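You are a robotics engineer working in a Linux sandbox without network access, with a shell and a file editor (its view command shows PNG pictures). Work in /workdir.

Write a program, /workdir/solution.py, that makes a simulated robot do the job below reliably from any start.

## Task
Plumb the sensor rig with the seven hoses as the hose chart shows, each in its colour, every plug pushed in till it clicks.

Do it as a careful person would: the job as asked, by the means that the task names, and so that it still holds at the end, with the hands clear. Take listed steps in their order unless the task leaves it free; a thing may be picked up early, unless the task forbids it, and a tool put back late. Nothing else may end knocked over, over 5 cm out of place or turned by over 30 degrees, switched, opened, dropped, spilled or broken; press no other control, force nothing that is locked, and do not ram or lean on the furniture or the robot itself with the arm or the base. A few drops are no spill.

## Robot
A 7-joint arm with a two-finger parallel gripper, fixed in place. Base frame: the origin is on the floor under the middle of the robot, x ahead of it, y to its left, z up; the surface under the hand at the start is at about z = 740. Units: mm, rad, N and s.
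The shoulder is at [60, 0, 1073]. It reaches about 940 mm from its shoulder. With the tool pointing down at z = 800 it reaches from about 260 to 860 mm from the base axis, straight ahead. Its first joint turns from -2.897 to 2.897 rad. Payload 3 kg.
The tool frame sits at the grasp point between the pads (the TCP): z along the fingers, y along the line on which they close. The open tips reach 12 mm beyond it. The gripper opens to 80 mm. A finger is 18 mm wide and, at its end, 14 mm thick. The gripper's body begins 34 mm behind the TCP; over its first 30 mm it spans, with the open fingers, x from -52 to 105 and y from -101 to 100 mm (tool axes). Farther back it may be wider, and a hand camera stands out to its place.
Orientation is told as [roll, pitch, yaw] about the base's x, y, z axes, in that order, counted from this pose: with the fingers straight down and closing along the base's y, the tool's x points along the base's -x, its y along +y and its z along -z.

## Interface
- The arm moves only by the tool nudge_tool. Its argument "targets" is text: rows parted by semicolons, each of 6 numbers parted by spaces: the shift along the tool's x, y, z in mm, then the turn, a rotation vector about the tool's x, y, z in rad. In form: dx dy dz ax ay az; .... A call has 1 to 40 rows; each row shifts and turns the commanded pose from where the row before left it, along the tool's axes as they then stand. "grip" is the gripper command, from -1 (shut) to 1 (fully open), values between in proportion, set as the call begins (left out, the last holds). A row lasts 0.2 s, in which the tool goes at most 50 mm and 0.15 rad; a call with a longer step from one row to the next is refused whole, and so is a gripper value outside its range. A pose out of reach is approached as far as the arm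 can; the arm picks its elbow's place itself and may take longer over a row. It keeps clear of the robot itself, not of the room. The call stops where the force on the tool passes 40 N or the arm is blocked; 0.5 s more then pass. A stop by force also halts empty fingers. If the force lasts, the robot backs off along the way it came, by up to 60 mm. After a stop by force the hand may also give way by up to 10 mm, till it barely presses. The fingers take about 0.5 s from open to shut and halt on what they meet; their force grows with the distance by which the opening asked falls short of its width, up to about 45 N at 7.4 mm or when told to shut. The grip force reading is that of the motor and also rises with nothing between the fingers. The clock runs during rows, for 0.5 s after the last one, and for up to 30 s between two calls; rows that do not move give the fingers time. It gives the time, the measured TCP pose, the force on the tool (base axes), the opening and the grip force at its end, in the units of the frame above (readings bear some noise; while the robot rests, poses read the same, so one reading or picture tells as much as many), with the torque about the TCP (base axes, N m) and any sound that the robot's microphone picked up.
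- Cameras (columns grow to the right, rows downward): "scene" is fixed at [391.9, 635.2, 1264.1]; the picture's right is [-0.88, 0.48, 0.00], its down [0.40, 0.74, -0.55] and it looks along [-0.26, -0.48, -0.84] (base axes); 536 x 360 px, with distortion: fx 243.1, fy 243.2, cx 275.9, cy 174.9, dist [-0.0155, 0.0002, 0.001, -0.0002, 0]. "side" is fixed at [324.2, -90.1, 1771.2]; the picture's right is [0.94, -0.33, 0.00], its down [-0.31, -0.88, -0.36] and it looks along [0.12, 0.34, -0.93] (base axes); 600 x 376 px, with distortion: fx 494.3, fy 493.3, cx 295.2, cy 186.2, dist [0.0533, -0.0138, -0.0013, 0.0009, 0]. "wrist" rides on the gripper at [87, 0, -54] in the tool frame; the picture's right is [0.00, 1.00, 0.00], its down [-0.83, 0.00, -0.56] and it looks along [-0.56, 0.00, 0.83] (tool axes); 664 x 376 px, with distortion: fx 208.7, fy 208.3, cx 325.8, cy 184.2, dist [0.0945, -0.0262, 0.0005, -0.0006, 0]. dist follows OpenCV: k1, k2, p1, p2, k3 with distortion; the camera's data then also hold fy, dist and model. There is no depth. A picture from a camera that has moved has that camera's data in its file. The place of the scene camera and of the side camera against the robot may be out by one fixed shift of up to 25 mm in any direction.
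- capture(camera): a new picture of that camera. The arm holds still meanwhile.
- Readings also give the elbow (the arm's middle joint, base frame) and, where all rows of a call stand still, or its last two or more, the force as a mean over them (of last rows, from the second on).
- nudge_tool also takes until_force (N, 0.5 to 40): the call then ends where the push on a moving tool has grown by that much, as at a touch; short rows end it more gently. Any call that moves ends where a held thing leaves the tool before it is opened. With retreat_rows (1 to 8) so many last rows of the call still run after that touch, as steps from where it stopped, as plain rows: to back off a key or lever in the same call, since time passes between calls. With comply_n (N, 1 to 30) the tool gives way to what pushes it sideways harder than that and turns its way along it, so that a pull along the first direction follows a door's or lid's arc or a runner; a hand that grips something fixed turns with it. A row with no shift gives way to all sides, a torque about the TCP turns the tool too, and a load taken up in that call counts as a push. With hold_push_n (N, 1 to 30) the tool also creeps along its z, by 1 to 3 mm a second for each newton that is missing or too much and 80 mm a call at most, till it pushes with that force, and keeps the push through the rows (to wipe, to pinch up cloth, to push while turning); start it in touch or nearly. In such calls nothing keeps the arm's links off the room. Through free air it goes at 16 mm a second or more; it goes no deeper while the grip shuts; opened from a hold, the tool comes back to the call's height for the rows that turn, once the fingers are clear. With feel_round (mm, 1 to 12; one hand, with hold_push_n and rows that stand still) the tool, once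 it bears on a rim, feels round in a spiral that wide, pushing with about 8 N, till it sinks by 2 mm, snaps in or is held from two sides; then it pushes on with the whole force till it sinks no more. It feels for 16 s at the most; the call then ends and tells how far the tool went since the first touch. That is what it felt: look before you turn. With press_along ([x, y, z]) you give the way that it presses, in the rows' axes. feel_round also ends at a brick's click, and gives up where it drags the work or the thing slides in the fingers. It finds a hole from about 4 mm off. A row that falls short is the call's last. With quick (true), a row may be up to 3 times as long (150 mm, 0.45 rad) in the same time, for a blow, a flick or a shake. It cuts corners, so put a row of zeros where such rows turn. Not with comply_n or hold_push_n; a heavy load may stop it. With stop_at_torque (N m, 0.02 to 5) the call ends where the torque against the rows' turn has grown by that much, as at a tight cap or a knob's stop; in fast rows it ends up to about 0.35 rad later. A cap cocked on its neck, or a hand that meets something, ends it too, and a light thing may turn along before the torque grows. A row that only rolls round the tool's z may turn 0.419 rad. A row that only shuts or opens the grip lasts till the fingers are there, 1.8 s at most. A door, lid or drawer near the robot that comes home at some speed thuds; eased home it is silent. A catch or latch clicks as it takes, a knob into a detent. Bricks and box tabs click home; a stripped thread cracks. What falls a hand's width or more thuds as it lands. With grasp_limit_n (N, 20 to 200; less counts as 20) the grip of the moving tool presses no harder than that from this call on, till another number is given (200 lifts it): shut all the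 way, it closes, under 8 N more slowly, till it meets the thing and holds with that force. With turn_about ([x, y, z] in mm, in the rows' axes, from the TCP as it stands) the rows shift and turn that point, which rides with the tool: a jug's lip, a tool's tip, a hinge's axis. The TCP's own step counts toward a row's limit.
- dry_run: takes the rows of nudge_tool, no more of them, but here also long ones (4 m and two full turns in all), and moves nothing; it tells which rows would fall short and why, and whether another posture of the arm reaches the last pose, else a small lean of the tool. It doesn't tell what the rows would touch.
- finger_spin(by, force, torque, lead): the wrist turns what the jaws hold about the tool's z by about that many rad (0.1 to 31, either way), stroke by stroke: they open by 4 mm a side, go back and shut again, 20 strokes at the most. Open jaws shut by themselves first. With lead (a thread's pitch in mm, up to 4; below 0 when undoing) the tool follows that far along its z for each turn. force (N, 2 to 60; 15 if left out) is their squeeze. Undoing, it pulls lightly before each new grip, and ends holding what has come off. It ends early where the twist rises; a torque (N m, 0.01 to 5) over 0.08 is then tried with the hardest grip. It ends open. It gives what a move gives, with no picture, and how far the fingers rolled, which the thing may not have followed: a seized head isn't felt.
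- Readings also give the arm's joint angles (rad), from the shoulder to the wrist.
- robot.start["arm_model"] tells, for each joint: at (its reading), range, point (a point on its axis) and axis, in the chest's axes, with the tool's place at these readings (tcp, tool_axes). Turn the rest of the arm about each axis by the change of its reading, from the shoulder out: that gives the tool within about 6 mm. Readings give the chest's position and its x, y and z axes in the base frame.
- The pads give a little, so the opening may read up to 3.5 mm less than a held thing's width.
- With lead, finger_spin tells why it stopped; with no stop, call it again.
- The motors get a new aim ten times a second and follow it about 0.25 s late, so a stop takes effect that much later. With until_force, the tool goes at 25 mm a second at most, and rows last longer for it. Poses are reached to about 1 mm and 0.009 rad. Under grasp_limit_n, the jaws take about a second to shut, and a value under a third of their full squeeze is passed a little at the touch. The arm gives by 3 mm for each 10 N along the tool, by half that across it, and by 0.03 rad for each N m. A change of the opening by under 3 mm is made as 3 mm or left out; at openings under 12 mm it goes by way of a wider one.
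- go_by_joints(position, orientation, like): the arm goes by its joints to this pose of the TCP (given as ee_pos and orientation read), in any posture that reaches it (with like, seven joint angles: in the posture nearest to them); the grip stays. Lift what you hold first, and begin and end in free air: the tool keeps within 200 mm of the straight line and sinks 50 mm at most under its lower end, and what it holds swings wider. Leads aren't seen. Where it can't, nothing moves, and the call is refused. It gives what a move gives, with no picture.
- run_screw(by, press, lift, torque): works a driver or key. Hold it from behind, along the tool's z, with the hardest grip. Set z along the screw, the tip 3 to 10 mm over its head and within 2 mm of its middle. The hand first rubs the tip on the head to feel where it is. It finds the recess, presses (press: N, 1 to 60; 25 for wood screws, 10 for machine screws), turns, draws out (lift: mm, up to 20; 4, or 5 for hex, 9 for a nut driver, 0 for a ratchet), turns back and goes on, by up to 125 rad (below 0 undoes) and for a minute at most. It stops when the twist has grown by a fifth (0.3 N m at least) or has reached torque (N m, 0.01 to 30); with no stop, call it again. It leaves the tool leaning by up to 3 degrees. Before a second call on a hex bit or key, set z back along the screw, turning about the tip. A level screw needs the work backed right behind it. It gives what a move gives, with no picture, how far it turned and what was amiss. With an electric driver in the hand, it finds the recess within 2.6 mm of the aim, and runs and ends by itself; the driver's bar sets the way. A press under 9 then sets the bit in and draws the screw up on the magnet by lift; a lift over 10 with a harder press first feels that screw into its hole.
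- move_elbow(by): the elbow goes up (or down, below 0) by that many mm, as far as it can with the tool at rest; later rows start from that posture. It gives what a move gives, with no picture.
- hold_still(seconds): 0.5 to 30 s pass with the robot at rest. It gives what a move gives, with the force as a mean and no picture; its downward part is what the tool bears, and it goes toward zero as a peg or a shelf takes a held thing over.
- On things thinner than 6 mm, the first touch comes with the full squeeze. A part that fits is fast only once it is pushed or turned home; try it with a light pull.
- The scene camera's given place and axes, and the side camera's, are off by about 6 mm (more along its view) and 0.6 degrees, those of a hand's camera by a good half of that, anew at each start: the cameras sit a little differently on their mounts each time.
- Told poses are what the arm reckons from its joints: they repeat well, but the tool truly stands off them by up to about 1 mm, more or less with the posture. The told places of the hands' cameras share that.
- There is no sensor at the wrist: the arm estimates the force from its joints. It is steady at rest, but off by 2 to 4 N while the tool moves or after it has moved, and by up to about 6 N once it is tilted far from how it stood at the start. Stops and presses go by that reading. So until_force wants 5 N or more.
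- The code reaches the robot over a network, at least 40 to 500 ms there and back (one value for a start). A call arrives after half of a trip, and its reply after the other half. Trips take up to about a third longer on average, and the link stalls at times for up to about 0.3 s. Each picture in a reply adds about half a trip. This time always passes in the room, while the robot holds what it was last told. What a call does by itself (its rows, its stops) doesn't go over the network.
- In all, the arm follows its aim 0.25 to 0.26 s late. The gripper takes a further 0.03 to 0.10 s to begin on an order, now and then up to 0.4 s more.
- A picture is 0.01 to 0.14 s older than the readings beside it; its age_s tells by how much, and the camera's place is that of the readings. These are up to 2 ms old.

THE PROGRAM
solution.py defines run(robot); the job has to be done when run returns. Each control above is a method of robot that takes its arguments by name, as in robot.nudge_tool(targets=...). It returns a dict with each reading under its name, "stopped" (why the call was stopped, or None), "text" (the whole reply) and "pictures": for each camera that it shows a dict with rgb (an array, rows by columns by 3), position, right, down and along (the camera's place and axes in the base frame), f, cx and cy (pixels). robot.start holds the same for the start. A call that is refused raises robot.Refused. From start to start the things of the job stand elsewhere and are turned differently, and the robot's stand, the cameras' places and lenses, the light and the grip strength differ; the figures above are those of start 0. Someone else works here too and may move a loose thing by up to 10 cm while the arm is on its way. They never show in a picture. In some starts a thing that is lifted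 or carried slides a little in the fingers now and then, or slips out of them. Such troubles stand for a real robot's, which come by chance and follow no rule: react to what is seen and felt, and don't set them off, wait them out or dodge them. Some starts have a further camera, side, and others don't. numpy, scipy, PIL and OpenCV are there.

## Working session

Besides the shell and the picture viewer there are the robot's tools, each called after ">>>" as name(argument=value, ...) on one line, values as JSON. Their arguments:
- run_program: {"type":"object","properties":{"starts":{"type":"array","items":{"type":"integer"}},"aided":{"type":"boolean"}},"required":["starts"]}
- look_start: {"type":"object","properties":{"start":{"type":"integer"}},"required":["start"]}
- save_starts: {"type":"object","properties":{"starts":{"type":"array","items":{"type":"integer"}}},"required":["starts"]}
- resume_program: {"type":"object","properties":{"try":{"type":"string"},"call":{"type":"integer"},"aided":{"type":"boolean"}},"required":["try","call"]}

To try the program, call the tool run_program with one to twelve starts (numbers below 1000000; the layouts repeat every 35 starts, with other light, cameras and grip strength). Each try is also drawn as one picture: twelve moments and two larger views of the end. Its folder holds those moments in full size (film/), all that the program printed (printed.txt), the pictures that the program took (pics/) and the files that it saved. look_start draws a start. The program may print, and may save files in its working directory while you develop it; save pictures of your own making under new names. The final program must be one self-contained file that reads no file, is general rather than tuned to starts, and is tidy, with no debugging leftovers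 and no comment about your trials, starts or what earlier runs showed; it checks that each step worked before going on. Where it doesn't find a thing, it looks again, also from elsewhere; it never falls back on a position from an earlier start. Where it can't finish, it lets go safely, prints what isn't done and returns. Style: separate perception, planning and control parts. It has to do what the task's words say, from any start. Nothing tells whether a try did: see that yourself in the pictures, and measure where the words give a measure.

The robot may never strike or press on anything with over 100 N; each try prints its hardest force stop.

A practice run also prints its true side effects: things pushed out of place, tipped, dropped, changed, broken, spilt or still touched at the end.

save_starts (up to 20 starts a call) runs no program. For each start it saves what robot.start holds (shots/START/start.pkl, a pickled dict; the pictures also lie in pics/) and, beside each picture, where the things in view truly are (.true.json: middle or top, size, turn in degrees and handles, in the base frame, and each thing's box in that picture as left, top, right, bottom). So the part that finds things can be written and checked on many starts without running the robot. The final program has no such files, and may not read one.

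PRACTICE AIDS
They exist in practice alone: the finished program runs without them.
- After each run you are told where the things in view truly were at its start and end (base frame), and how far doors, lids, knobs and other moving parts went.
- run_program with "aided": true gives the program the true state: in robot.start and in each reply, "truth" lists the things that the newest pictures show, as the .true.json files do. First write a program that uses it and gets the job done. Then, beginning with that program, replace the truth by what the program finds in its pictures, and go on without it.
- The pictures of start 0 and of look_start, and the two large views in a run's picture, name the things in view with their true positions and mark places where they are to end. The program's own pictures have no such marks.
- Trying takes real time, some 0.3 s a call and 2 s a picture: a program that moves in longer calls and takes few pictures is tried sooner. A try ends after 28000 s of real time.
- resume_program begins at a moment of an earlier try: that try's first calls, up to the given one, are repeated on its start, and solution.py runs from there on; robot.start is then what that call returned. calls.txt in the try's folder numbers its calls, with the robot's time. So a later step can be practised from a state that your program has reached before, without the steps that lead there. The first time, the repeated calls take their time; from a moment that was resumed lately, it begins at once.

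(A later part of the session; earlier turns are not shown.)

```bash
cd /workdir; sed -n 1,290p src/e_job.py
```

```text
CLOSE_LOOKS = ((-20, -40), (70, 40))
WIDE_LOOKS = ((-70, -40), (40, 50), (150, -40))
HOLE_SEARCH = ((0, 0), (0, 1.8), (0, -1.8), (-2, 0), (2, 0), (0, 3.6), (0, -3.6))
PLUG_LEANS = (0, 3.5, -3.5, 7, -7)      # by how much the hand stands ahead of where the plug is upright
PULLING_HOLD = Hold(np.array([-5.6, 0.0, 12.0]), deg(70))
SETBACKS = 20


class Plumber:
    """Carries out the job, one plug at a time."""

    def __init__(self, robot):
        self.arm = Arm(robot)
        self.eye = Eye(self.arm)
        self.rig = None
        self.mats = None
        self.seated = set()
        self.lying = {colour: [] for colour, _ in CHART}
        self.tried = []
        self.expected = {}
        self.hose = ""
        self.holding = None
        self.taken = None
        self.laid = None
        self.setbacks = 0

    @property
    def anchor(self):
        """The place of the port that already holds one end of the hose in work."""
        return next((self.rig.port(name) for name in self.hose if name in self.seated), None)

    # ---- finding things ----

    def locate_rig(self):
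        """Find the rig roughly, then measure it and the camera's mounting from all round."""
        score, rig = max((find_rig(View(picture)) for picture in self.arm.robot.start["pictures"].values()),
                         key=lambda found: found[0])
        for bearing in deg([0, 45, -45, 20, -20]):
            if score > 8:
                break
            score, rig = find_rig(self.eye.look_from(viewing(560 * level(bearing) + UP * BENCH_Z, bearing + np.pi, deg(-20), 420)))
        if rig is None:
            raise Trouble("the rig was not found")
        middle = rig.to_base((20, -65, 55))
        self.arm.grip(OPENING)
        views = [self.eye.look_from(*[viewing(middle, rig.yaw + deg(heading + offset), deg(tilt), distance)
                                      for offset in (0, 20, -20, 45, -45)])
                 for heading, tilt, distance in ((100, -30, 270), (180, -10, 230), (265, 10, 260), (265, -35, 230))]
        self.rig, self.eye.error, agreeing = fit_rig(views, rig, self.eye.error, free_camera=True)
        if agreeing < 20:
            raise Trouble("the rig's ports were not made out")
        self.eye.gains = colour_gains(views, self.rig)

    def survey(self):
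        """Look for the hoses on both sides of the rig."""
        for side, colours in ((200, ("red", "yellow", "blue", "green")), (-320, ("white",))):
            self.scan(self.rig.to_base((0, side, MAT)), colours, 230)
        self.mats = Mats(self.rig, self.loose())

    def scan(self, centre, colours, reach, turn=0.0, on_rig=False):
        """Renew what is known about the loose plugs around a point; gives the views."""
        views = self.eye.look_over(centre, WIDE_LOOKS if reach > 150 else CLOSE_LOOKS, turn)
        for colour in colours:
            found = [plug for plug in loose_plugs(views, colour, self.rig, centre, reach, on_rig)
                     if all(np.linalg.norm(plug.centre - self.rig.port(name) - UP * BARREL_HALF) > 13 for name in self.seated)]
            elsewhere = [plug for plug in self.lying[colour] if np.abs(plug.centre - centre)[:2].max() > reach
                         and all(np.linalg.norm(plug.centre - other.centre) > 12 for other in found)]
            self.lying[colour] = found + elsewhere
        return views

    def loose(self, but=()):
        return [plug for plugs in self.lying.values() for plug in plugs if not any(plug is other for other in but)]

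    def obstacles(self, but=()):
        return Obstacles(self.rig, self.seated, self.loose(but), self.mats)

    def hose_ends(self, colour, plug):
        """The known plugs of the hose that a plug belongs to."""
        return [other for other in self.lying[colour]
                if colour != "white" or np.linalg.norm(other.centre - plug.centre) < 45]

    def cost_of_starting(self, colour, plug):
        """How hard it is to take a new hose by this plug and to lay out its other end."""
        grasps = plan_grasps(plug, self.obstacles(but=[plug]))
        ends = self.hose_ends(colour, plug)
        laying = plan_lay_out(self.rig, self.hose, plug, self.mats, self.obstacles(ends), self.loose(ends))[0]
        failures = sum(np.linalg.norm(plug.centre - place) < 15 for place in self.tried)
        return (grasps[0][0] if grasps else 500) + laying + 150 * failures + 0.03 * np.linalg.norm(plug.centre[:2])

    def choose_plug(self, colour):
        """The known plug to take next: the free end of the hose in work, or one of a new hose."""
        plugs, anchor = self.lying[colour], self.anchor
        expected = self.expected.get(self.hose, anchor)
        supplied = [plug for plug in plugs if has_twin(plug, plugs, self.rig)]
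        if expected is None:
            return min(supplied or plugs, key=lambda plug: self.cost_of_starting(colour, plug), default=None)
        if colour == "white" and anchor is not None:
            plugs = [plug for plug in plugs if not has_twin(plug, plugs, self.rig)]
        if anchor is not None:
            plugs = [plug for plug in plugs if np.linalg.norm(plug.centre - anchor) < 340]
        return min(plugs, default=None, key=lambda plug: np.linalg.norm(plug.centre - expected)
                   + 150 * sum(np.linalg.norm(plug.centre - place) < 15 for place in self.tried))

    def find_plug(self, colour):
        """Look for the next plug where it should be, then farther round; gives it with the views of it."""
        first = self.expected.get(self.hose)
        if first is None and self.choose_plug(colour):
            first = self.choose_plug(colour).centre
        places = [(first, 130, 0.0, False)] if first is not None else []
        sides = (230, -340) if first is not None and self.rig.to_rig(first)[1] > -60 else (-340, 230)
        places += [(self.rig.to_base((10, y, MAT)), 200, deg(turn), y == -60)
                   for turn in (0, 70) for y in (sides[0], -60, sides[1])]
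        for centre, reach, turn, on_rig in places:
            views = self.scan(centre, [colour], reach, turn, on_rig)
            plug = self.choose_plug(colour)
            if plug and np.abs(plug.centre - centre)[:2].max() < reach + 20:
                return plug, views
        raise Trouble("no loose %s plug was found" % colour)

    def empty_ports(self):
        return [name for name in PORTS if name not in self.seated]

    def track_rig(self, views, least_shift):
        """Follow the rig if the views show that it has been shifted; tells whether it was."""
        empty = self.empty_ports()
        rig, _, agreeing = fit_rig(views, self.rig, self.eye.error, False, empty)
        needed = min(3, len(empty))
        if agreeing < needed and len(empty) > 3:
            score, guess = find_rig(views[0])
            if score > 7:
                guess.origin[2] = self.rig.origin[2]
                rig, _, agreeing = fit_rig(views, guess, self.eye.error, False, empty)
                agreeing -= 2
        shift = np.linalg.norm([rig.port(name) - self.rig.port(name) for name in PORTS], axis=1).max()
        if agreeing < needed or shift < least_shift:
            return False
        self.rig = rig
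        return True

    def inspect(self):
        """Look over the rig: a port whose hole shows holds no plug. After a pop, look till one is found."""
        for turn in deg([0, 70, -70]):
            views = self.eye.look_over(self.rig.to_base((20, -65, 55)), WIDE_LOOKS, turn)
            self.track_rig(views, 3)
            emptied = {name for name in self.seated
                       if any(match_port(view, self.rig.port(name), 4.0)[0] > 0.89 for view in views)}
            self.seated -= emptied
            if emptied or not self.arm.popped:
                break
        self.arm.popped = False

    # ---- handling a plug ----

    def plan_grasp(self, plug, obstacles):
        for _, pose, hold in plan_grasps(plug, obstacles)[:12]:
            if self.arm.reaches(*self.arm.over(pose), pose):
                return pose, hold
        raise Trouble("the plug cannot be reached")

    def approach(self, colour, plug, views):
        """Come to hover over a plug, measuring it from its side and from above; gives (plug, grasp, hold)."""
        arm, obstacles = self.arm, self.obstacles(but=[plug])
        as_supplied = has_twin(plug, self.lying[colour], self.rig)
        for _ in range(3):
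            pose, hold = self.plan_grasp(plug, obstacles)
            aside = next((look for look in side_looks(pose, obstacles) if arm.reaches(*arm.over(look), look)),
                         pose.shifted(UP * 110))
            arm.move(*arm.over(aside), aside, grip=OPENING / 40 - 1, grasp_limit_n=200)
            arm.raise_elbow()
            beside = self.eye.look()
            arm.move(pose.at_height(aside.position[2]), pose.shifted(UP * 38 - 6 * level(pose.heading)), speed=100)
            above = self.eye.look()
            seen = measure_plug([beside, above], views, colour, plug, self.rig, as_supplied)
            if outline_match([above], colour, seen, 1.2) < 0.35 or hose_behind([beside, above], colour, seen) < 0.25:
                raise Trouble("the plug is no longer where it was")
            turned = abs(wrap(heading_of(seen.axis) - heading_of(plug.axis)))
            if np.linalg.norm(seen.centre - plug.centre) < 10 and turned < deg(16):
                return (seen, *grasp(seen, hold.lean, wrap(pose.heading - heading_of(plug.axis))))
            plug = seen
        raise Trouble("the plug was not made out")

    def sweep_clear(self, plug):
        """With one finger standing on a mat, brush the plug away from the mat's edge; gives the shift."""
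        arm, left = self.arm, level(self.arm.pose.heading + np.pi / 2)
        away = 26 * max(left, -left, key=lambda way: self.mats.outside(plug.centre + 20 * way))
        arm.shift(UP * 2)
        arm.feel(arm.pose.shifted(away), speed=25)
        return away

    def lower_fingers(self, plug, pose):
        """Lower the open fingers round a plug, taking their height from the ground beside it."""
        arm, gap = self.arm, ground_gap(plug, pose)
        grounded = pose.position[2] - gap
        if arm.feel(pose.shifted(UP * 30), pose.shifted(UP * 12), speed=25, force=10):
            raise Trouble("something lies over the plug")
        for turn in range(3):
            if turn == 2 and plug.centre[2] < self.rig.origin[2] + BARREL_RADIUS + MAT / 2:
                pose = pose.shifted(self.sweep_clear(plug))
            if not arm.feel(pose.at_height(grounded - 5), speed=12):
                arm.move(pose, speed=25)
                return
            if arm.pose.position[2] < grounded + 4:
                break
        arm.shift(UP * np.clip(pose.position[2] + 3 - arm.pose.position[2], 1, max(1, gap)))

    def pick(self, colour, known, views):
        """Take a lying plug by its barrel; gives the plug as it lay."""
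        arm = self.arm
        self.tried.append(known.centre)
        plug, pose, hold = self.approach(colour, known, views)
        self.lying[colour] = [other for other in self.lying[colour] if other is not known]
        self.expected[self.hose] = plug.centre
        self.lower_fingers(plug, pose)
        for tries_left in (2, 1, 0):
            arm.grip(0)
            if not 10 < arm.width < 13.5:
                arm.grip(OPENING)
                raise Trouble("the grasp missed the barrel")
            score, seen = fit_held([self.eye.look()], hold)
            slide = (seen.centre - hold.centre) @ hold.axis if score > 0.15 else 0.0
            if not tries_left or not 2 < abs(slide) < 12:
                break
            arm.grip(OPENING)
            arm.shift(*[slide * unit(plug.axis * [1, 1, 0]) / 2] * 2)
        self.tried.pop()
        self.holding = hold
        return plug

    def lift(self, *poses):
        """Raise a hose slowly, so that a snag shows before it pulls on the rig."""
        if self.arm.feel(*poses, speed=25, force=10) and self.arm.feel(poses[-1], speed=25, force=10):
            raise Trouble("the hose is snagged")

    def check_hold(self):
        if self.arm.width < 9:
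            raise Trouble("the plug has slipped out")

    def lay_out(self, insertion, far_plug):
        """Lift the hose till it hangs, and lay its far plug down on the way to the port."""
        arm, end = self.arm, insertion.at_post.at_height(TRAVEL_Z - 15)
        inward = -far_plug.axis
        above = Pose(far_plug.centre - 30 * inward, heading_of(inward), deg(-30)).at_height(HANGING_Z)
        if near_wrist_stop(above):
            above = replace(above, heading=end.heading)
        lifted = arm.pose.at_height(HANGING_Z)
        self.lift(lifted)
        self.check_hold()
        sides = [self.rig.to_rig(pose.position)[1] for pose in (lifted, above)]
        crossing = [replace(pose, position=self.rig.to_base((-30, side, 0))).at_height(CROSSING_Z)
                    for pose, side in zip((lifted, above), np.clip(sides, -280, 180))]
        arm.move(*(crossing if sides[0] * sides[1] < 0 else []), above.shifted(UP * 20), speed=170)
        self.expected[self.hose] = far_plug.centre
        arm.raise_elbow()
        arm.shift(rest=4)
        self.check_hold()
        landed = above.shifted(UP * -55 + 15 * inward)
        toppled = replace(above.shifted(UP * -125 + 100 * inward), tilt=0.0)
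        arm.move(above, landed, toppled, end, speed=100)

    def carry(self, goal, anchor):
        """Swing the free plug round the plugged end of its hose, which trails behind the hand, to above a goal."""
        arm, here, end = self.arm, self.arm.pose, goal.at_height(TRAVEL_Z - 15)
        outset, target = ((pose.position - anchor) * [1, 1, 0] for pose in (here, end))
        turn = unwound(end) - arm.wound_heading
        swing = turn + wrap(heading_of(target) - heading_of(outset) - turn)
        first, last = (min(140, np.linalg.norm(way)) for way in (outset, target))
        way = [Pose(anchor + radius * level(heading_of(outset) + part * swing), here.heading + part * turn,
                    here.tilt + part * (end.tilt - here.tilt)).at_height(TRAVEL_Z + rise)
               for part, radius, rise in ((0.0, first, 10), (0.25, 80, 70), (0.5, 60, 90), (0.75, 70, 75), (1.0, last, 20))]
        self.lift(here.shifted(UP * 30 - 10 * unit(outset)), way[0])
        self.check_hold()
        arm.move(*way[1:], end, speed=160)

    def set_down(self):
        """Lay the held plug on a handy spot and let go."""
        arm, hold, anchor = self.arm, self.holding, self.anchor
        place = plan_set_down(self.taken, anchor, self.mats, self.obstacles(), self.loose())
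        pose = Pose.placing(hold.centre, place.centre, heading_of(place.axis), -np.clip(hold.lean, deg(-15), deg(40)))
        if anchor is None:
            self.lift(arm.pose.at_height(max(TRAVEL_Z + 60, arm.pose.position[2])))
            arm.move(pose.at_height(arm.pose.position[2]), speed=160)
        else:
            self.carry(pose, anchor)
        arm.raise_elbow()
        arm.move(pose.shifted(UP * 40), speed=100)
        arm.feel(pose.shifted(UP * -MAT), speed=20)
        arm.grip(OPENING)
        self.holding, self.expected[self.hose] = None, place.centre
```

```bash
cd /workdir; sed -n 290,550p src/e_job.py; cat src/x_log.py
```

```text
        self.holding, self.expected[self.hose] = None, place.centre
        arm.withdraw()

    # ---- plugging in ----

    def plan_insertion(self, name, hold, hose_from):
        for insertion in plan_insertions(self.rig.port(name), hold, hose_from, self.obstacles())[:25]:
            if self.arm.reaches(*self.arm.over(insertion.at_post), insertion.home):
                return insertion
        raise Trouble("port %s cannot be reached" % name)

    def sight(self, name, facing):
        """Come down over a port, looking at it and at the held plug; gives the port's place."""
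        arm, port, views = self.arm, self.rig.port(name), []
        for height in (45, 19):
            arm.move(Pose.placing(self.holding.ball, port + UP * height, *facing), speed=80)
            self.check_hold()
            views.append(self.eye.look())
        score, hold = fit_held(views, self.holding)
        if score > 0.15:
            self.holding = hold
        if not self.holding.sound:
            raise Trouble("the plug has slid in the fingers")
        sightings = [match_port(view, port, 8.0) for view in reversed(views)]
        return next((seen for score, seen in sightings if score > 0.7), port)

    def turn_upright(self, port, facing):
        """Press the slanted tip against the port's post till the plug hangs straight down."""
        arm, ahead = self.arm, level(facing[0])
        insertion = Insertion.into(port, self.holding, *facing)
        arm.move(insertion.at_post.shifted(UP * 14), speed=40)
        for back in (0, 5, 10):
            low = insertion.at_post.shifted(-back * ahead)
            if not arm.feel(low, speed=10) or arm.pose.position[2] < low.position[2] + 1.5:
                break
            arm.move(low.at_height(arm.pose.position[2] + 5).shifted(-5 * ahead), speed=20)
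        else:
            raise Trouble("there is no room beside the port")
        arm.shift(*[(insertion.turned.position + 1.2 * ahead - arm.aim) / 10] * 10, until_force=20)
        for _ in range(2):
            short = (insertion.turned.position - arm.pose.position) @ ahead
            if 0.4 < short < 4:
                arm.shift(short * ahead)
        past = (arm.pose.position - insertion.turned.position) @ ahead
        upright = self.holding.upright(facing[1])
        self.holding = upright.turned_to(upright.ball - arm.axes.T @ ahead * past)
        arm.shift(-2 * ahead, UP * 5, UP * 5)

    def touch(self, point, facing, above, below):
        """Lower the plug's tip onto a point; gives how far it sank below it, None if it met nothing."""
        arm, pose = self.arm, Pose.placing(self.holding.ball, point + UP * BALL, *facing)
        start = pose.shifted(UP * above)
        arm.move(arm.pose.at_height(max(start.position[2], arm.pose.position[2] + 2)), start, speed=25)
        arm.move(start)
        if arm.feel(pose.shifted(UP * -below), speed=5, force=6):
            return pose.position[2] - arm.pose.position[2]
        return None

    def find_hole(self, port, facing):
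        """Feel the top of the port's rim, then dab round its middle till the tip sinks into the hole."""
        ahead, left = level(facing[0]), level(facing[0] + np.pi / 2)
        rim = self.touch(port - 5.5 * ahead, facing, 5, 6)
        for forward, sideways in HOLE_SEARCH if rim is not None else ():
            depth = self.touch(port + forward * ahead + sideways * left - rim * UP, facing, 2.5, 6)
            if depth is None:
                break
            if depth > 0.9:
                return
        raise Trouble("the port's hole was not found")

    def lag(self, target, ahead):
        """How far the hand is short of where the plug would point at a target if it were upright."""
        return (target - self.arm.pose.position - self.arm.axes @ self.holding.ball) @ ahead

    def swing(self, target, ahead):
        """With the tip in the hole and a light grip, shift the hand so that the plug turns between the pads."""
        arm, lag = self.arm, self.lag(target, ahead)
        way = np.sign(lag) * ahead
        arm.shift(rest=1, grip=-1, grasp_limit_n=20)
        arm.shift(*[(abs(lag) + 1) * way / 10] * 10, until_force=22)
        arm.shift(np.clip(self.lag(target, way), 0, 2.5) * way)
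        arm.shift(-0.8 * way, rest=1, grip=-1, grasp_limit_n=200)

    def push(self, port, target, heading, lowest):
        """Push the plug down, rocking it a little, keeping its lean and easing any force along the
        pads' line; tells whether it clicked."""
        arm, across = self.arm, np.array([level(heading), level(heading + np.pi / 2)])
        leaning, eased = np.zeros(3), np.zeros(2)
        arm.shift(*[UP * -1.4] * 4)
        for turn, angle in enumerate((0, 1, 1, 2.5, 2, 3.5, 2.5, 4, 0)):
            if arm.clicked or arm.pose.position[2] < lowest:
                break
            errors = np.array([0.7 * self.lag(target, across[0]), 0.1 * arm.force @ across[1]])
            ease = (eased + (errors - errors.clip(-0.25, 0.25)).clip(-0.7, 0.7)).clip([-4, -1.5], [4, 1.5]) - eased
            down = np.clip(0.3 * (24 + 0.7 * turn - arm.force[2]), 0, 3)
            wanted = deg(angle) * level(heading + turn * np.pi / 2)
            if not arm.rock(wanted - leaning, port, ease @ across - UP * down):
                break
            leaning, eased = wanted, eased + ease
        return arm.clicked

    def push_home(self, port, facing):
        """Push the plug in; if it sticks, try it leaning more one way, then the other."""
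        arm, ahead = self.arm, level(facing[0])
        lowest = Insertion.into(port, self.holding, *facing).home.position[2] - 6
        self.holding = self.holding.upright(facing[1])
        arm.clicked = False
        for lean in PLUG_LEANS:
            target = port + lean * ahead
            if abs(self.lag(target, ahead)) > 2.2:
                self.swing(target, ahead)
            if self.push(port, target, facing[0], lowest):
                return
            if arm.pose.position[2] < lowest:
                break
            arm.shift(*[UP * 0.15 * (arm.force[2] - 6)] * 2)
        raise Trouble("the plug did not click home")

    def insert(self, name, insertion):
        arm = self.arm
        self.check_hold()
        arm.raise_elbow()
        if self.track_rig([self.eye.look()], 6):
            insertion = self.plan_insertion(name, self.holding, self.rig.port(name) - level(insertion.home.heading))
            arm.move(insertion.at_post.at_height(TRAVEL_Z - 15), speed=60)
        facing = insertion.home.heading, insertion.home.tilt
        try:
            port = self.sight(name, facing)
            self.turn_upright(port, facing)
            self.find_hole(port, facing)
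            self.push_home(port, facing)
        except Trouble:
            arm.shift(*[UP * 3] * 6, until_force=12)
            raise
        self.seated.add(name)
        self.holding = None
        arm.shift(UP * 0.15 * arm.force[2], UP * 0.15 * arm.force[2])
        arm.grip(22)
        arm.withdraw()

    def unplug(self, name):
        """Take hold of a seated plug and pull it out."""
        arm, port = self.arm, self.rig.port(name)
        self.seated.discard(name)
        try:
            pose = self.plan_insertion(name, PULLING_HOLD, self.expected.get(self.hose, self.rig.origin - UP)).home
        finally:
            self.seated.add(name)
        arm.move(*arm.over(pose), grip=OPENING / 40 - 1, grasp_limit_n=200)
        arm.raise_elbow()
        if arm.feel(pose, speed=25, force=9):
            raise Trouble("the plug in port %s cannot be reached" % name)
        arm.grip(0)
        arm.shift(*[UP * 2] * 7)
        if not arm.popped or arm.width < 9:
            raise Trouble("the plug in port %s did not come out" % name)
        arm.popped = False
        self.seated.discard(name)
        self.holding, self.taken = PULLING_HOLD, Plug(port, level(pose.heading))

    # ---- the job ----

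    def plug_first_end(self, shunned=()):
        """With a free hose in hand, lay out its far end away from shunned places and plug in the held one."""
        _, name, self.laid = plan_lay_out(self.rig, self.hose, self.taken, self.mats, self.obstacles(),
                                          self.loose() + list(shunned))
        insertion = self.plan_insertion(name, self.holding, self.laid.centre)
        self.lay_out(insertion, self.laid)
        self.insert(name, insertion)

    def plug_next(self, colour):
        """Plug in one more end of the hose in work."""
        anchor = self.anchor
        self.arm.raise_elbow()
        if self.arm.skew > 0.8:
            self.arm.unfold()
        plug = self.taken = self.pick(colour, *self.find_plug(colour))
        if anchor is None:
            ends = self.hose_ends(colour, plug)
            self.lying[colour] = [other for other in self.lying[colour] if not any(other is end for end in ends)]
        if self.holding.lean < LEAST_LEAN or abs(plug.axis[2]) > np.sin(deg(35)):
            self.set_down()
        elif anchor is None:
            self.plug_first_end()
        else:
            name = next(name for name in self.hose if name not in self.seated)
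            insertion = self.plan_insertion(name, self.holding, anchor)
            self.carry(insertion.at_post, anchor)
            self.insert(name, insertion)

    def start_over(self, colour):
        """The free end of the hose in work cannot be had: unplug the hose and lay it out anew."""
        if colour != "white":
            self.lying[colour] = []
        self.unplug(next(name for name in self.hose if name in self.seated))
        self.tried = []
        self.plug_first_end([self.laid] if self.laid else [])

    def let_go(self):
        """Lay down whatever is held, and raise the hand."""
        arm = self.arm
        try:
            if self.holding and arm.width > 5:
                self.set_down()
        except Trouble as trouble:
            print("putting down:", trouble)
            over_rig = self.rig.floor(ring(arm.pose.position, 60)).max() > self.rig.origin[2]
            lowest = TRAVEL_Z - 40 if over_rig else self.rig.origin[2] + 45
            arm.feel(arm.pose.at_height(min(arm.pose.position[2], lowest)), speed=25)
        self.holding = None
        arm.grip(OPENING)
        arm.withdraw()

    def plumb(self, colour, ports):
        """Plug in both ends of a hose, with a few tries to spare."""
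        self.hose, self.tried, self.laid = ports, [], None
        doubtful, misses = False, 0
        for _ in range(10):
            try:
                if doubtful:
                    self.arm.unfold()
                if doubtful or self.arm.popped:
                    self.inspect()
                if self.seated.issuperset(ports) or self.setbacks > SETBACKS:
                    return
                if misses >= 3 and self.anchor is not None:
                    misses = 0
                    self.start_over(colour)
                else:
                    self.plug_next(colour)
                doubtful, misses = False, 0
            except Trouble as trouble:
                print("%s hose %s-%s: %s" % (colour, *ports, trouble))
                doubtful, misses = True, misses + (self.holding is None)
                self.setbacks += 1
                self.let_go()

    def work(self):
        self.locate_rig()
        self.survey()
        for _ in range(3):
            for colour, ports in CHART:
                self.plumb(colour, ports)
            self.inspect()
            if self.seated.issuperset(PORTS) or self.setbacks > SETBACKS:
                break


def run(robot):
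    plumber = Plumber(robot)
    try:
        plumber.work()
    except (Trouble, robot.Refused) as trouble:
        print("giving up:", trouble)
        plumber.arm.grip(OPENING)
    for colour, ports in CHART:
        if not plumber.seated.issuperset(ports):
            print("not done: the %s hose from %s to %s" % (colour, *ports))


# ---- development log ----
import functools, traceback, pickle, time as _t
_LOG=open('log.txt','w'); _S={'cap':2800}
np.set_printoptions(precision=1,suppress=True,linewidth=220)
def L(*a):
    _LOG.write('%6.1f '%_S['p'].arm.reading['time_s']+' '.join(str(x) for x in a)+'\n'); _LOG.flush()
def _f(x):
    p=_S['p']; r=p.rig
    if isinstance(x,Plug): return 'Plug(%s h%.0f r%.0f)'%(r.to_rig(x.centre).round().astype(int),np.degrees(wrap(heading_of(x.axis)-r.yaw))%360,np.degrees(np.arcsin(x.axis[2])))
    if isinstance(x,Pose): return 'Pose(%s h%.0f t%.0f)'%(r.to_rig(x.position).round().astype(int),np.degrees(x.heading-r.yaw)%360,np.degrees(x.tilt))
    if isinstance(x,Insertion): return 'Ins(%s)'%_f(x.at_post)
    if isinstance(x,Hold): return 'Hold(%s %.0f)'%(x.centre,np.degrees(x.lean))
    if isinstance(x,(list,tuple)): return '['+' '.join(_f(y) for y in x)+']'
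    if isinstance(x,(View,Plumber,Obstacles,Mats,Rig,Arm,Eye)): return '.'
    if isinstance(x,float): return '%.2f'%x
    return str(x)
def _q():
    a=_S['p'].arm; return 'q %s skew %.2f'%(np.array(a.reading['joint angles']),a.skew)
def _truth(point):
    T=[t for t in _S['p'].arm.reading.get('truth') or [] if 'plug' in t['name']]
    return min(T,key=lambda t:np.linalg.norm(t['centre']-point),default=None)
def _save(tag,a):
    p=_S['p']; enc=lambda x:(type(x).__name__,{k:enc(v) for k,v in vars(x).items()}) if isinstance(x,(Plug,Pose,Hold,Rig,Mats,Insertion)) else [enc(y) for y in x] if isinstance(x,list) else {k:enc(v) for k,v in x.items()} if isinstance(x,dict) else x
    st={k:enc(v) for k,v in vars(p).items() if k not in('arm','eye')}
    pickle.dump({'st':st,'error':p.eye.error,'gains':p.eye.gains,'aim':p.arm.aim,'args':enc(list(a))},open('state_%04d_%s.pkl'%(_S['n'],tag),'wb'))
def _wrap(owner,name,args=False,save=False):
    fn=owner[name] if isinstance(owner,dict) else getattr(owner,name)
    @functools.wraps(fn)
    def w(*a,**k):
        if save: _save(name,a[1:]); L('>>',name,_f(a[1:]),'call',_S['n'],_q())
        try: r=fn(*a,**k)
        except Trouble as e: L(name,'TROUBLE',e,_f(_S['p'].arm.pose)); raise
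        if not save: L(name,_f(a) if args else '','->',_f(r))
        return r
    if isinstance(owner,dict): owner[name]=w
    else: setattr(owner,name,w)
for n in ('loose_plugs','plan_set_down'): _wrap(globals(),n)
for n in ('pick','set_down','unplug','sweep_clear'): _wrap(Plumber,n)
for n in ('insert','plug_next','lay_out','carry'): _wrap(Plumber,n,True,True)
_wrap(Arm,'unfold')
_in=Plumber.inspect
def _insp(s):
    b=set(s.seated); _in(s); L('inspect lost',b-s.seated,'pic',_S['k'])
Plumber.inspect=_insp
_fl=Arm.feel
def _feel(s,*a,**k):
    r=_fl(s,*a,**k)
    if r and k.get('force',0)>=9: L('   caught',_f(s.pose),'F',s.force)
    return r
Arm.feel=_feel
_fh=fit_held
def fit_held(views,hold):
    r=_fh(views,hold); d=r[1].centre-hold.centre; _S['view']=views[-1]
    _S['held']='slide %.1f y %.1f score %.2f'%(d@hold.axis,d[1],r[0])
    if len(views)==1: L('held',_S['held'],'pic',_S['k'],_hand())
    if not r[1].sound: L('unsound',_S['held'],'pic',_S['k'])
    return r
def _hand():
    pose=_S['p'].arm.pose; t=_truth(pose.position)
    if not t or np.linalg.norm(t['centre']-pose.position)>40: return ''
    return 'hand %s lean %.0f'%(pose.to_tool(np.array(t['centre'])),t['tilt']*0+-np.degrees(pose.tilt)+abs(90-t['tilt']))
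_mp=measure_plug
def measure_plug(close,distant,colour,guess,rig,sup):
    r=_mp(close,distant,colour,guess,rig,sup); t=_truth(r.centre); x=''
    if t and np.linalg.norm(t['centre']-r.centre)<20: x='true d %s rise %d'%(rig.axes.T@(t['centre']-r.centre),abs(90-t['tilt']))
    else: t=None
    L('measure',_f(r),x,'side %.2f'%outline_match(close[:1],colour,r,1.2),'pic',_S['k'])
    pickle.dump((_S['k'],len(distant),colour,guess.centre,guess.axis,rig.origin,rig.yaw,_S['p'].eye.error,_S['p'].eye.gains,t),open('measure_%03d.pkl'%_S['k'],'wb'))
    return r
_sight=Plumber.sight
def _sg(s,name,facing):
    r=_sight(s,name,facing); P=s.rig.port(name); sc,seen=match_port(_S['view'],P,6.); _S['P']=P; _S['B']=tool_axes(facing[0],0)*[1,-1,-1]; _S['t']=[]
    L('sight',_S['held'],'port %.2f'%sc,(seen-P)@_S['B'],'pic',_S['k']); return r
Plumber.sight=_sg
def _state():
    p=_S['p']; pose=p.arm.pose; t=_truth(pose.position); B=_S['B']; x='ball %s'%((pose.to_base(p.holding.ball)-_S['P'])@B)
    if t and np.linalg.norm(t['centre']-pose.position)<40: x+=' true %s hand %s tilt %s'%((t['centre']-_S['P'])@B,pose.to_tool(np.array(t['centre'])),t['tilt'])
    return x+' F %s'%(p.arm.force@B)
_touch=Plumber.touch
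def _tc(s,*a):
    r=_touch(s,*a); _S['t'].append('-' if r is None else '%.1f'%r); return r
Plumber.touch=_tc
def _after(name):
    fn=getattr(Plumber,name)
    def w(s,*a):
        _S['quiet']=[]
        try: r=fn(s,*a)
        except Trouble: L('  ',name,'failed',' '.join(_S['t']),_state()); _S['t']=[]; raise
        finally: q=_S['quiet']; _S['quiet']=None
        L('  ',name,_f(r),' '.join(_S['t']),_f(s.holding) if name=='turn_upright' else '',_state(),' '.join(q) if name=='push' else ''); _S['t']=[]; return r
    setattr(Plumber,name,w)
for n in ('turn_upright','find_hole','swing','push'): _after(n)
_cr=Plumber.track_rig
def _check(s,*a):
    o=s.rig; r=_cr(s,*a)
    if s.rig is not o: L('rig moved',s.rig.origin-o.origin,'%.2f'%np.degrees(s.rig.yaw-o.yaw))
    return r
Plumber.track_rig=_check
class _Cap(BaseException): pass
class _R:
    def __init__(s,r): s.r=r; s.start=r.start; s.Refused=r.Refused; _S.setdefault('n',0)
    def __getattr__(s,n):
        fn=getattr(s.r,n)
        def w(**k):
            r=fn(**k); _S['n']+=1; p=_S['p']
            if n=='dry_run' and 'every row is in reach' not in r: L('   dry no',r['text'][:200].replace('\n',' '))
            if n=='move_elbow': x=_q(); p.arm.note(r); L('   elbow',x,'>',_q(),r['stopped'] or '')
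            if n=='capture': _S['k']=_S.get('k',0)+1; L('   pic',_S['k'])
            if n=='nudge_tool':
                p.arm.reading=r
                if r['time_s']>_S['cap']: raise _Cap
                if _S.get('quiet') is not None: _S['quiet'].append('%.0f@%.0f'%(r['force'][2],r['ee_pos'][2]-_S['P'][2]))
                elif (r['stopped'] and 'as much as was asked' not in r['stopped']) or r.get('heard') or np.linalg.norm(r['force'])>12: L('     #%d'%_S['n'],_f(p.arm.pose) if p.rig else '','F',r['force'],r['grip_width'],r.get('heard',''),(r['stopped'] or '')[:110])
            return r
        return w
_init=Plumber.__init__
def _i(s,robot): _init(s,robot); _S['p']=s
Plumber.__init__=_i
_run=run
def run(robot):
    try: _run(_R(robot))
    except (Exception,_Cap): L(traceback.format_exc()); print(traceback.format_exc()[-100:])
    print('seated',''.join(sorted(_S['p'].seated)))
```

```bash
cd /workdir; cp -r src src_026; cat dev/ed.py dev/lib.py dev/sm.py dev/lg.sh dev/res.py dev/crop.py; ls runs | tail -30; nproc
```

```text
def sub(f,*pairs):
    f='/workdir/src/'+f; s=open(f).read()
    for a,b in zip(pairs[::2],pairs[1::2]):
        assert a in s,(f,a)
        s=s.replace(a,b)
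    open(f,'w').write(s)
def cut(f,start,end,new):
    f='/workdir/src/'+f; s=open(f).read(); a=s.index(start); b=s.index(end,a) if end else len(s)
    open(f,'w').write(s[:a]+new+s[b:])
import sys,pickle,glob,json,time; sys.path.insert(0,'/workdir/dev')
for f in ('a_head','b_see','c_plan','d_arm','e_job'): exec(open('/workdir/src/%s.py'%f).read())
from mont import mont
def bgr(x): return np.ascontiguousarray(x[:,:,::-1])
_C=np.column_stack([[0,1,0],[-0.83,0,-0.56],[-0.56,0,0.83]]); _C=_C/np.linalg.norm(_C,axis=0)
def pic(run,n):
    f='/workdir/runs/%s/pics/%03d_wrist'%(run,n); p=json.load(open(f+'.json')); p['rgb']=bgr(cv2.imread(f+'.png')); return p
def pics(run): return sorted({0}|{int(f.split('/')[-1][:-10]) for f in glob.glob('/workdir/runs/%s/pics/*_wrist.png'%run)})
def pose_of(p):
    T=np.column_stack([p[k] for k in ('right','down','along')])@_C.T
    return Pose(np.array(p['position'])-T@CAMERA,np.arctan2(T[0,1],-T[1,1]),np.arctan2(-T[2,0],-T[2,2]))
def calib(run):
    V=[View(pic(run,n)) for n in pics(run)[1:5]]; rig=max((find_rig(v) for v in V[:2]),key=lambda f:f[0])[1]
    rig,e,n=fit_rig(V,rig,np.zeros(6),True); return rig,e,colour_gains(V,rig)
np.set_printoptions(precision=1,suppress=True,linewidth=200)
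def dec(x):
    if isinstance(x,tuple) and len(x)==2 and isinstance(x[0],str) and isinstance(x[1],dict):
        o=object.__new__(globals()[x[0]]); o.__dict__.update({k:dec(v) for k,v in x[1].items()}); return o
    if isinstance(x,list): return [dec(y) for y in x]
    if isinstance(x,dict): return {k:dec(v) for k,v in x.items()}
    return x
def state(run,call,tag): return dec(pickle.load(open('/workdir/runs/%s/state_%04d_%s.pkl'%(run,call,tag),'rb')))
import sys,re
# sm.py RUN [from to]: one line per insertion
run=sys.argv[1]; a,b=[float(x) for x in (sys.argv[2:]+['0','1e9'][len(sys.argv)-2:])]
out=[]; dry=0
for l in open('/workdir/runs/%s/log.txt'%run):
    m=re.match(r' *([\d.]+) +(.*)',l)
    if not m or not a<=float(m[1])<=b: continue
    t,x='%.0f'%float(m[1]),re.sub(r' +',' ',m[2]).replace('[ ','[').replace(' -> ',' ').strip(); w=x.split()[0]
    tilt=(re.findall(r'tilt (\d+)',x) or [''])[0]; tilt=tilt and ' t'+tilt
    if w in('pic','loose_plugs','elbow','Traceback','unfold') or x.startswith(('>> lay','>> carry','>> plug_next','plug_next T','pick Plug','set_down None','inspect lost set()')): continue
    if w=='dry': dry+=1; continue
    if dry: out.append(' (dry%d)'%dry); dry=0
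    if w=='measure': out.append('\n%s %s%s'%(t,re.sub(r'measure Plug\((.*? r-?\d+).*',r'\1',x).replace(' r0','').replace(' r-0',''),''.join('(%s)'%r for r in re.findall(r'rise (\d+)',x) if int(r)>1)))
    elif w=='held': out.append(' '+re.sub(r'held slide (\S+) y \S+ score (\S+) .*',r'p\1',x))
    elif x.startswith('>> insert'): out.append(' >%s'%re.sub(r'>> insert \[(\w).*\] (h\d+ t-?\d+).*call (\d+).*',r'\1 \2 #\3',x))
    elif w=='sight': out.append(' |%s'%re.sub(r'sight slide (\S+) y \S+ score (\S+) port (\S+) .*pic (\d+)',lambda m:'s%s/%s%s k%s'%(m[1],m[2],'' if float(m[3])>.7 else ' p'+m[3],m[4]),x))
    elif w=='turn_upright': out.append(' u'+tilt.strip())
    elif w=='find_hole': out.append(' f%s'%re.sub(r'find_hole (?:None )?(.*) ball.*',r'\1',x))
    elif w=='swing': out.append(' ~'+tilt.strip())
    elif w=='push': out.append(' %s%d%s'%('OK' if 'True' in x else 'NO',x.count('@'),tilt if 'False' in x else ''))
    else: out.append('\n   %s %s'%(t,x[:125]))
print(run+''.join(out))
# lg.sh RUN from to [width]
awk -v a=${2:-0} -v b=${3:-99999} '$1+0>=a && $1+0<=b' /workdir/runs/$1/log.txt | grep -v "^ *[0-9.]*    pic" | sed 's/ -> / /; s/  */ /g; s/\[ /[/g' | cut -c1-${4:-190}
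import sys,base64
# res.py RUN CALL TAG [file with def go(p,args)] -> src/x_resume.py
run,call,tag=sys.argv[1:4]
blob=base64.b64encode(open('/workdir/runs/%s/state_%04d_%s.pkl'%(run,int(call),tag),'rb').read()).decode()
body=open(sys.argv[4]).read() if len(sys.argv)>4 else '''
def go(p,args):
    if %r=='insert':
        p.hose=[x for c,x in CHART if args[0] in x][0]
        try: p.insert(*args)
        except Trouble as t: p.let_go()
    p.locate_rig=p.survey=lambda:None
    p.work()
'''%tag
open('/workdir/src/x_resume.py','w').write('''
import base64
def _dec(x):
    if isinstance(x,tuple) and len(x)==2 and isinstance(x[0],str) and isinstance(x[1],dict):
        o=object.__new__(globals()[x[0]]); o.__dict__.update({k:_dec(v) for k,v in x[1].items()}); return o
    if isinstance(x,list): return [_dec(y) for y in x]
    if isinstance(x,dict): return {k:_dec(v) for k,v in x.items()}
    return x
%s
def _run(robot):
    s=_dec(pickle.loads(base64.b64decode(%r))); _S['n']=%d; _S['k']=0
    p=Plumber(robot); p.__dict__.update(s['st']); p.eye.error,p.eye.gains,p.arm.aim=s['error'],s['gains'],s['aim']
    go(p,s['args'])
'''%(body,blob,int(call)))
import os
if os.path.exists('/workdir/view/a.png'): os.remove('/workdir/view/a.png')
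import sys,cv2,numpy as np,glob
# crop.py run x0 y0 x1 y1 scale cols n n n
run=sys.argv[1]; x0,y0,x1,y1=map(int,sys.argv[2:6]); sc=float(sys.argv[6]); cols=int(sys.argv[7]); T=[]
for n in sys.argv[8:]:
    r=run
    if ':' in n: r,n=n.split(':')
    F=sorted(glob.glob('/workdir/runs/%s/pics/*_wrist.png'%r),key=lambda f:int(f.split('/')[-1][:-10])); f=F[int(n)-(not F[0].endswith('/000_wrist.png'))]
    t=cv2.resize(cv2.imread(f)[y0:y1,x0:x1],None,fx=sc,fy=sc,interpolation=cv2.INTER_CUBIC); cv2.putText(t,n,(2,12),0,0.45,(0,255,255)); T.append(t)
while len(T)%cols: T.append(T[0]*0)
cv2.imwrite('/workdir/view/a.png',np.vstack([np.hstack(T[i:i+cols]) for i in range(0,len(T),cols)]))
019_start22
019_start26
019_start29
019_start3
019_start32
019_start4
019_start6
019_start7
020_start10
021_start10
022_start10
023_start10
024_start10
025_start2
025_start26
026_start11
026_start13
026_start14
026_start15
026_start16
026_start17
026_start18
026_start20
026_start21
026_start26
026_start8
026_start9
027_start20
028_start20
029_start20
2
```

View /workdir/runs/026_start8/film.png

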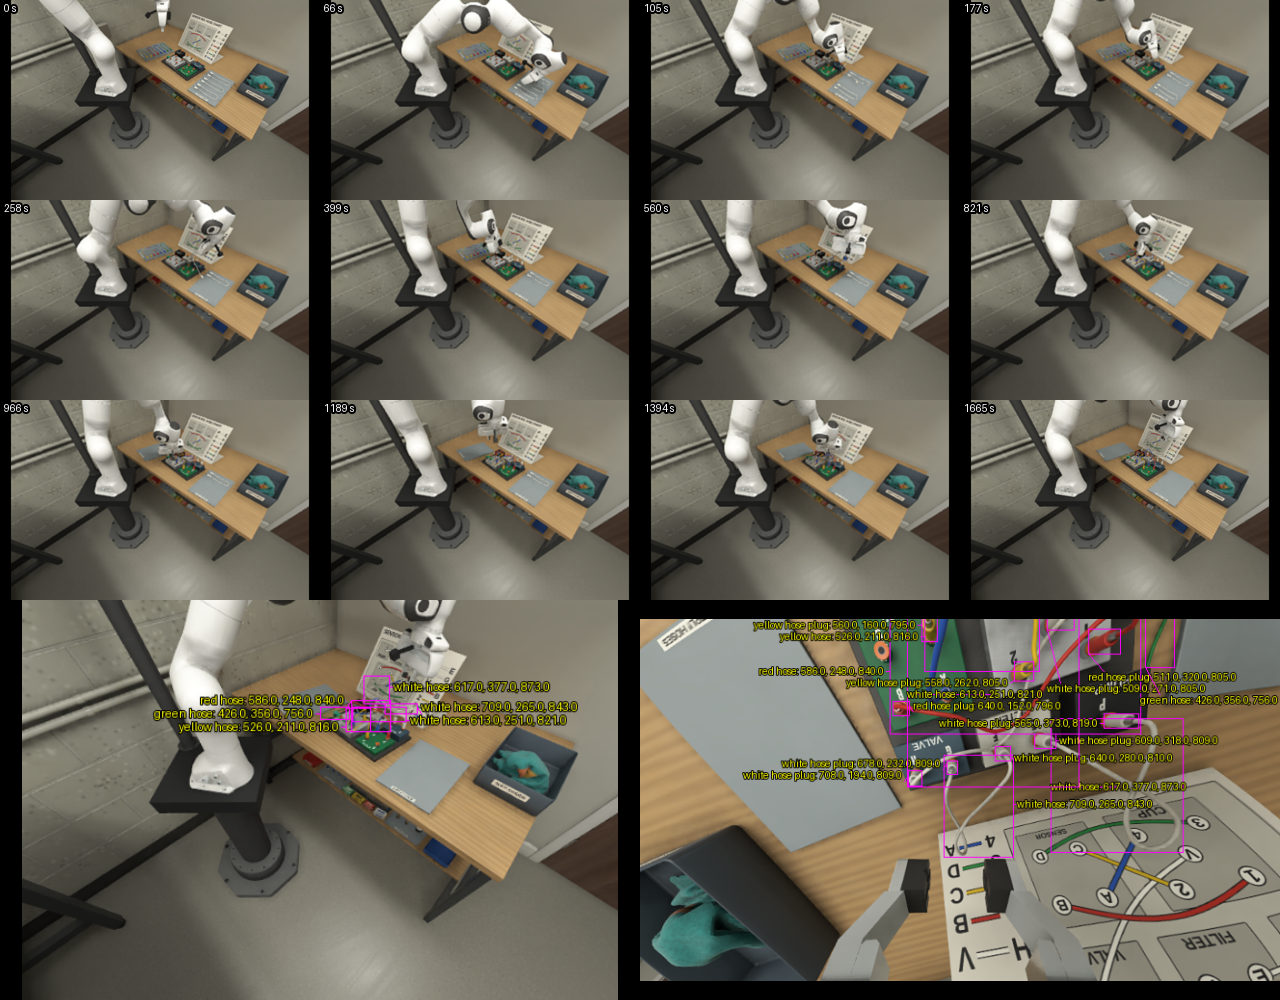

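```bash
cd /workdir; grep -h -n "TROUBLE" runs/026_*/log.txt | wc -l; for r in runs/026_*; do echo "== $r"; grep "TROUBLE" $r/log.txt | grep -v "plug_next TROUBLE" | cut -c1-130; done
```

```text
172
== runs/026_start11
1065.2 insert TROUBLE the plug did not click home Pose([  27 -181   61] h257 t19)
1067.8 carry TROUBLE the hose is snagged Pose([  27 -181   61] h257 t19)
1067.8 set_down TROUBLE the hose is snagged Pose([  27 -181   61] h257 t19)
1166.3 pick TROUBLE the plug is no longer where it was Pose([ 61 -17 105] h101 t-22)
1330.8 pick TROUBLE the plug is no longer where it was Pose([  26 -171  105] h116 t36)
1378.7 lay_out TROUBLE the hose is snagged Pose([ 39  25 282] h319 t20)
1453.1 pick TROUBLE the plug is no longer where it was Pose([-88  17  90] h351 t-52)
1513.1 pick TROUBLE the plug is no longer where it was Pose([-89  18  91] h357 t-53)
1572.8 pick TROUBLE the plug is no longer where it was Pose([-89  18  90] h351 t-50)
1632.8 pick TROUBLE the plug is no longer where it was Pose([-88  16  91] h357 t-51)
2221.2 pick TROUBLE the grasp missed the barrel Pose([ 363 -245   35] h136 t-16)
2475.6 pick TROUBLE stopped in row 8: the force on the tool passed its limit at 40 N (the readings are from after the stop); the c
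2506.6 pick TROUBLE stopped in row 8: the force on the tool passed its limit at 40 N (the readings are from after the stop); the c
2538.7 pick TROUBLE stopped in row 8: the force on the tool passed its limit at 40 N (the readings are from after the stop); the c
2636.4 pick TROUBLE the plug cannot be reached Pose([-103  191  203] h236 t-12)
2658.1 pick TROUBLE the plug cannot be reached Pose([-104  193  203] h236 t-12)
2688.1 pick TROUBLE the plug is no longer where it was Pose([-101    0   61] h358 t-45)
2724.6 pick TROUBLE the plug is no longer where it was Pose([-101    1   62] h354 t-45)
2760.1 pick TROUBLE the plug is no longer where it was Pose([-101    0   62] h355 t-45)
== runs/026_start13
1330.3 insert TROUBLE the plug has slid in the fingers Pose([111 -23 122] h223 t20)
== runs/026_start14
 873.4 insert TROUBLE there is no room beside the port Pose([  36 -144   96] h256 t20)
== runs/026_start15
1015.8 insert TROUBLE there is no room beside the port Pose([  37 -144   93] h252 t20)
1278.3 pick TROUBLE the grasp missed the barrel Pose([106 230  32] h38 t-22)
1320.8 pick TROUBLE a pose was out of reach Pose([104 227  33] h36 t-23)
1362.9 pick TROUBLE a pose was out of reach Pose([105 228  31] h37 t-23)
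== runs/026_start16
1104.9 pick TROUBLE the plug cannot be reached Pose([117 271 205] h193 t-12)
1131.6 pick TROUBLE the plug cannot be reached Pose([136 222 196] h195 t-12)
1416.2 insert TROUBLE the port's hole was not found Pose([ 96 -30 107] h200 t20)
== runs/026_start17
== runs/026_start18
 364.3 insert TROUBLE the plug did not click home Pose([ 114 -189   73] h330 t10)
 368.2 set_down TROUBLE the hose is snagged Pose([ 112 -190   71] h330 t10)
 431.3 lay_out TROUBLE stopped in row 15: the held thing left the tool; the commanded pose is now the measured one Pose([ -57 -303
 508.7 insert TROUBLE the port's hole was not found Pose([  99 -181  109] h160 t20)
 849.1 pick TROUBLE the grasp missed the barrel Pose([   8 -262   28] h218 t-17)
1367.7 insert TROUBLE the plug did not click home Pose([  21 -187   59] h249 t24)
1370.3 carry TROUBLE the hose is snagged Pose([  21 -186   61] h249 t23)
1370.3 set_down TROUBLE the hose is snagged Pose([  21 -186   61] h249 t23)
1445.8 carry TROUBLE the hose is snagged Pose([  27 -182   70] h284 t-5)
1445.8 set_down TROUBLE the hose is snagged Pose([  27 -182   70] h284 t-5)
1448.4 carry TROUBLE the hose is snagged Pose([  26 -181   70] h284 t-5)
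1448.4 set_down TROUBLE the hose is snagged Pose([  26 -181   70] h284 t-5)
1502.4 pick TROUBLE the plug is no longer where it was Pose([  26 -184  104] h95 t-41)
1578.5 carry TROUBLE the hose is snagged Pose([  26 -181   72] h286 t-10)
1581.0 carry TROUBLE the hose is snagged Pose([  26 -181   73] h286 t-10)
1581.0 set_down TROUBLE the hose is snagged Pose([  26 -181   73] h286 t-10)
1740.5 pick TROUBLE the plug cannot be reached Pose([ 114 -176  197] h228 t-12)
1806.7 insert TROUBLE the plug has slid in the fingers Pose([  29 -168  112] h80 t15)
2162.7 insert TROUBLE the port's hole was not found Pose([ -33 -186   84] h270 t20)
== runs/026_start20
1064.0 insert TROUBLE the plug did not click home Pose([  26 -183   59] h257 t21)
1066.4 carry TROUBLE the hose is snagged Pose([  26 -183   59] h257 t21)
1066.4 set_down TROUBLE the hose is snagged Pose([  26 -183   59] h257 t21)
1314.0 pick TROUBLE the plug cannot be reached Pose([  30 -174   98] h271 t-14)
1356.7 lay_out TROUBLE the hose is snagged Pose([ 31  21 266] h278 t20)
1360.7 set_down TROUBLE stopped in row 8: the held thing left the tool; the commanded pose is now the measured one Pose([  6 242 2
1850.4 pick TROUBLE the plug cannot be reached Pose([134 -77 197] h190 t-12)
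2016.3 carry TROUBLE a pose was out of reach Pose([ 46  82 241] h11 t-24)
2024.8 carry TROUBLE a pose was out of reach Pose([ 96  17 163] h339 t-27)
2024.8 set_down TROUBLE a pose was out of reach Pose([ 96  17 163] h339 t-27)
2271.8 insert TROUBLE the port's hole was not found Pose([ 98 -30 102] h224 t20)
2544.4 pick TROUBLE the plug cannot be reached Pose([ 158 -103  197] h260 t-12)
2624.2 pick TROUBLE the plug cannot be reached Pose([ 160 -105  197] h260 t-12)
2730.0 pick TROUBLE the grasp missed the barrel Pose([17 26 66] h260 t12)
== runs/026_start21
1371.0 pick TROUBLE the plug cannot be reached Pose([164 201 196] h266 t-12)
1455.5 pick TROUBLE the plug cannot be reached Pose([162 202 197] h265 t-12)
1539.0 pick TROUBLE the plug cannot be reached Pose([162 201 198] h266 t-12)
== runs/026_start26
  99.6 pick TROUBLE the grasp missed the barrel Pose([  -2 -305   34] h55 t-63)
 153.8 pick TROUBLE the grasp missed the barrel Pose([  36 -318   35] h55 t-60)
== runs/026_start8
1009.0 pick TROUBLE the plug cannot be reached Pose([135 216 197] h192 t-12)
1035.6 pick TROUBLE the plug cannot be reached Pose([134 216 197] h192 t-12)
1062.3 pick TROUBLE the plug cannot be reached Pose([134 218 197] h192 t-12)
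1088.5 unplug TROUBLE the plug in port 3 did not come out Pose([-38  29  81] h241 t19)
1132.1 pick TROUBLE the plug cannot be reached Pose([135 215 197] h192 t-12)
1156.1 pick TROUBLE the plug cannot be reached Pose([135 215 198] h192 t-12)
1181.8 unplug TROUBLE the plug in port 3 did not come out Pose([-37  29  90] h241 t20)
1202.6 pick TROUBLE the plug cannot be reached Pose([118 269 204] h190 t-12)
1219.4 pick TROUBLE the plug cannot be reached Pose([119 270 203] h190 t-12)
1426.1 pick TROUBLE the plug cannot be reached Pose([120 268 204] h190 t-12)
1443.2 pick TROUBLE the plug cannot be reached Pose([120 269 203] h190 t-12)
1461.8 pick TROUBLE the plug cannot be reached Pose([118 269 202] h190 t-12)
1488.8 unplug TROUBLE the plug in port 3 did not come out Pose([-36  30  92] h241 t20)
1507.2 pick TROUBLE the plug cannot be reached Pose([118 269 204] h190 t-12)
1525.1 pick TROUBLE the plug cannot be reached Pose([119 268 202] h190 t-12)
1550.4 unplug TROUBLE the plug in port 3 did not come out Pose([-38  29  90] h241 t20)
1571.2 pick TROUBLE the plug cannot be reached Pose([118 269 203] h190 t-12)
1590.9 pick TROUBLE the plug cannot be reached Pose([119 269 204] h190 t-12)
1610.8 pick TROUBLE the plug cannot be reached Pose([119 268 203] h190 t-12)
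1625.3 pick TROUBLE the plug cannot be reached Pose([119 269 203] h190 t-12)
1644.1 pick TROUBLE the plug cannot be reached Pose([119 269 203] h190 t-12)
== runs/026_start9
 209.4 pick TROUBLE something lies over the plug Pose([ 112 -288   41] h62 t-66)
 245.4 pick TROUBLE something lies over the plug Pose([ 111 -288   39] h62 t-64)
 267.9 pick TROUBLE the plug cannot be reached Pose([ 120 -236  207] h145 t-12)
```

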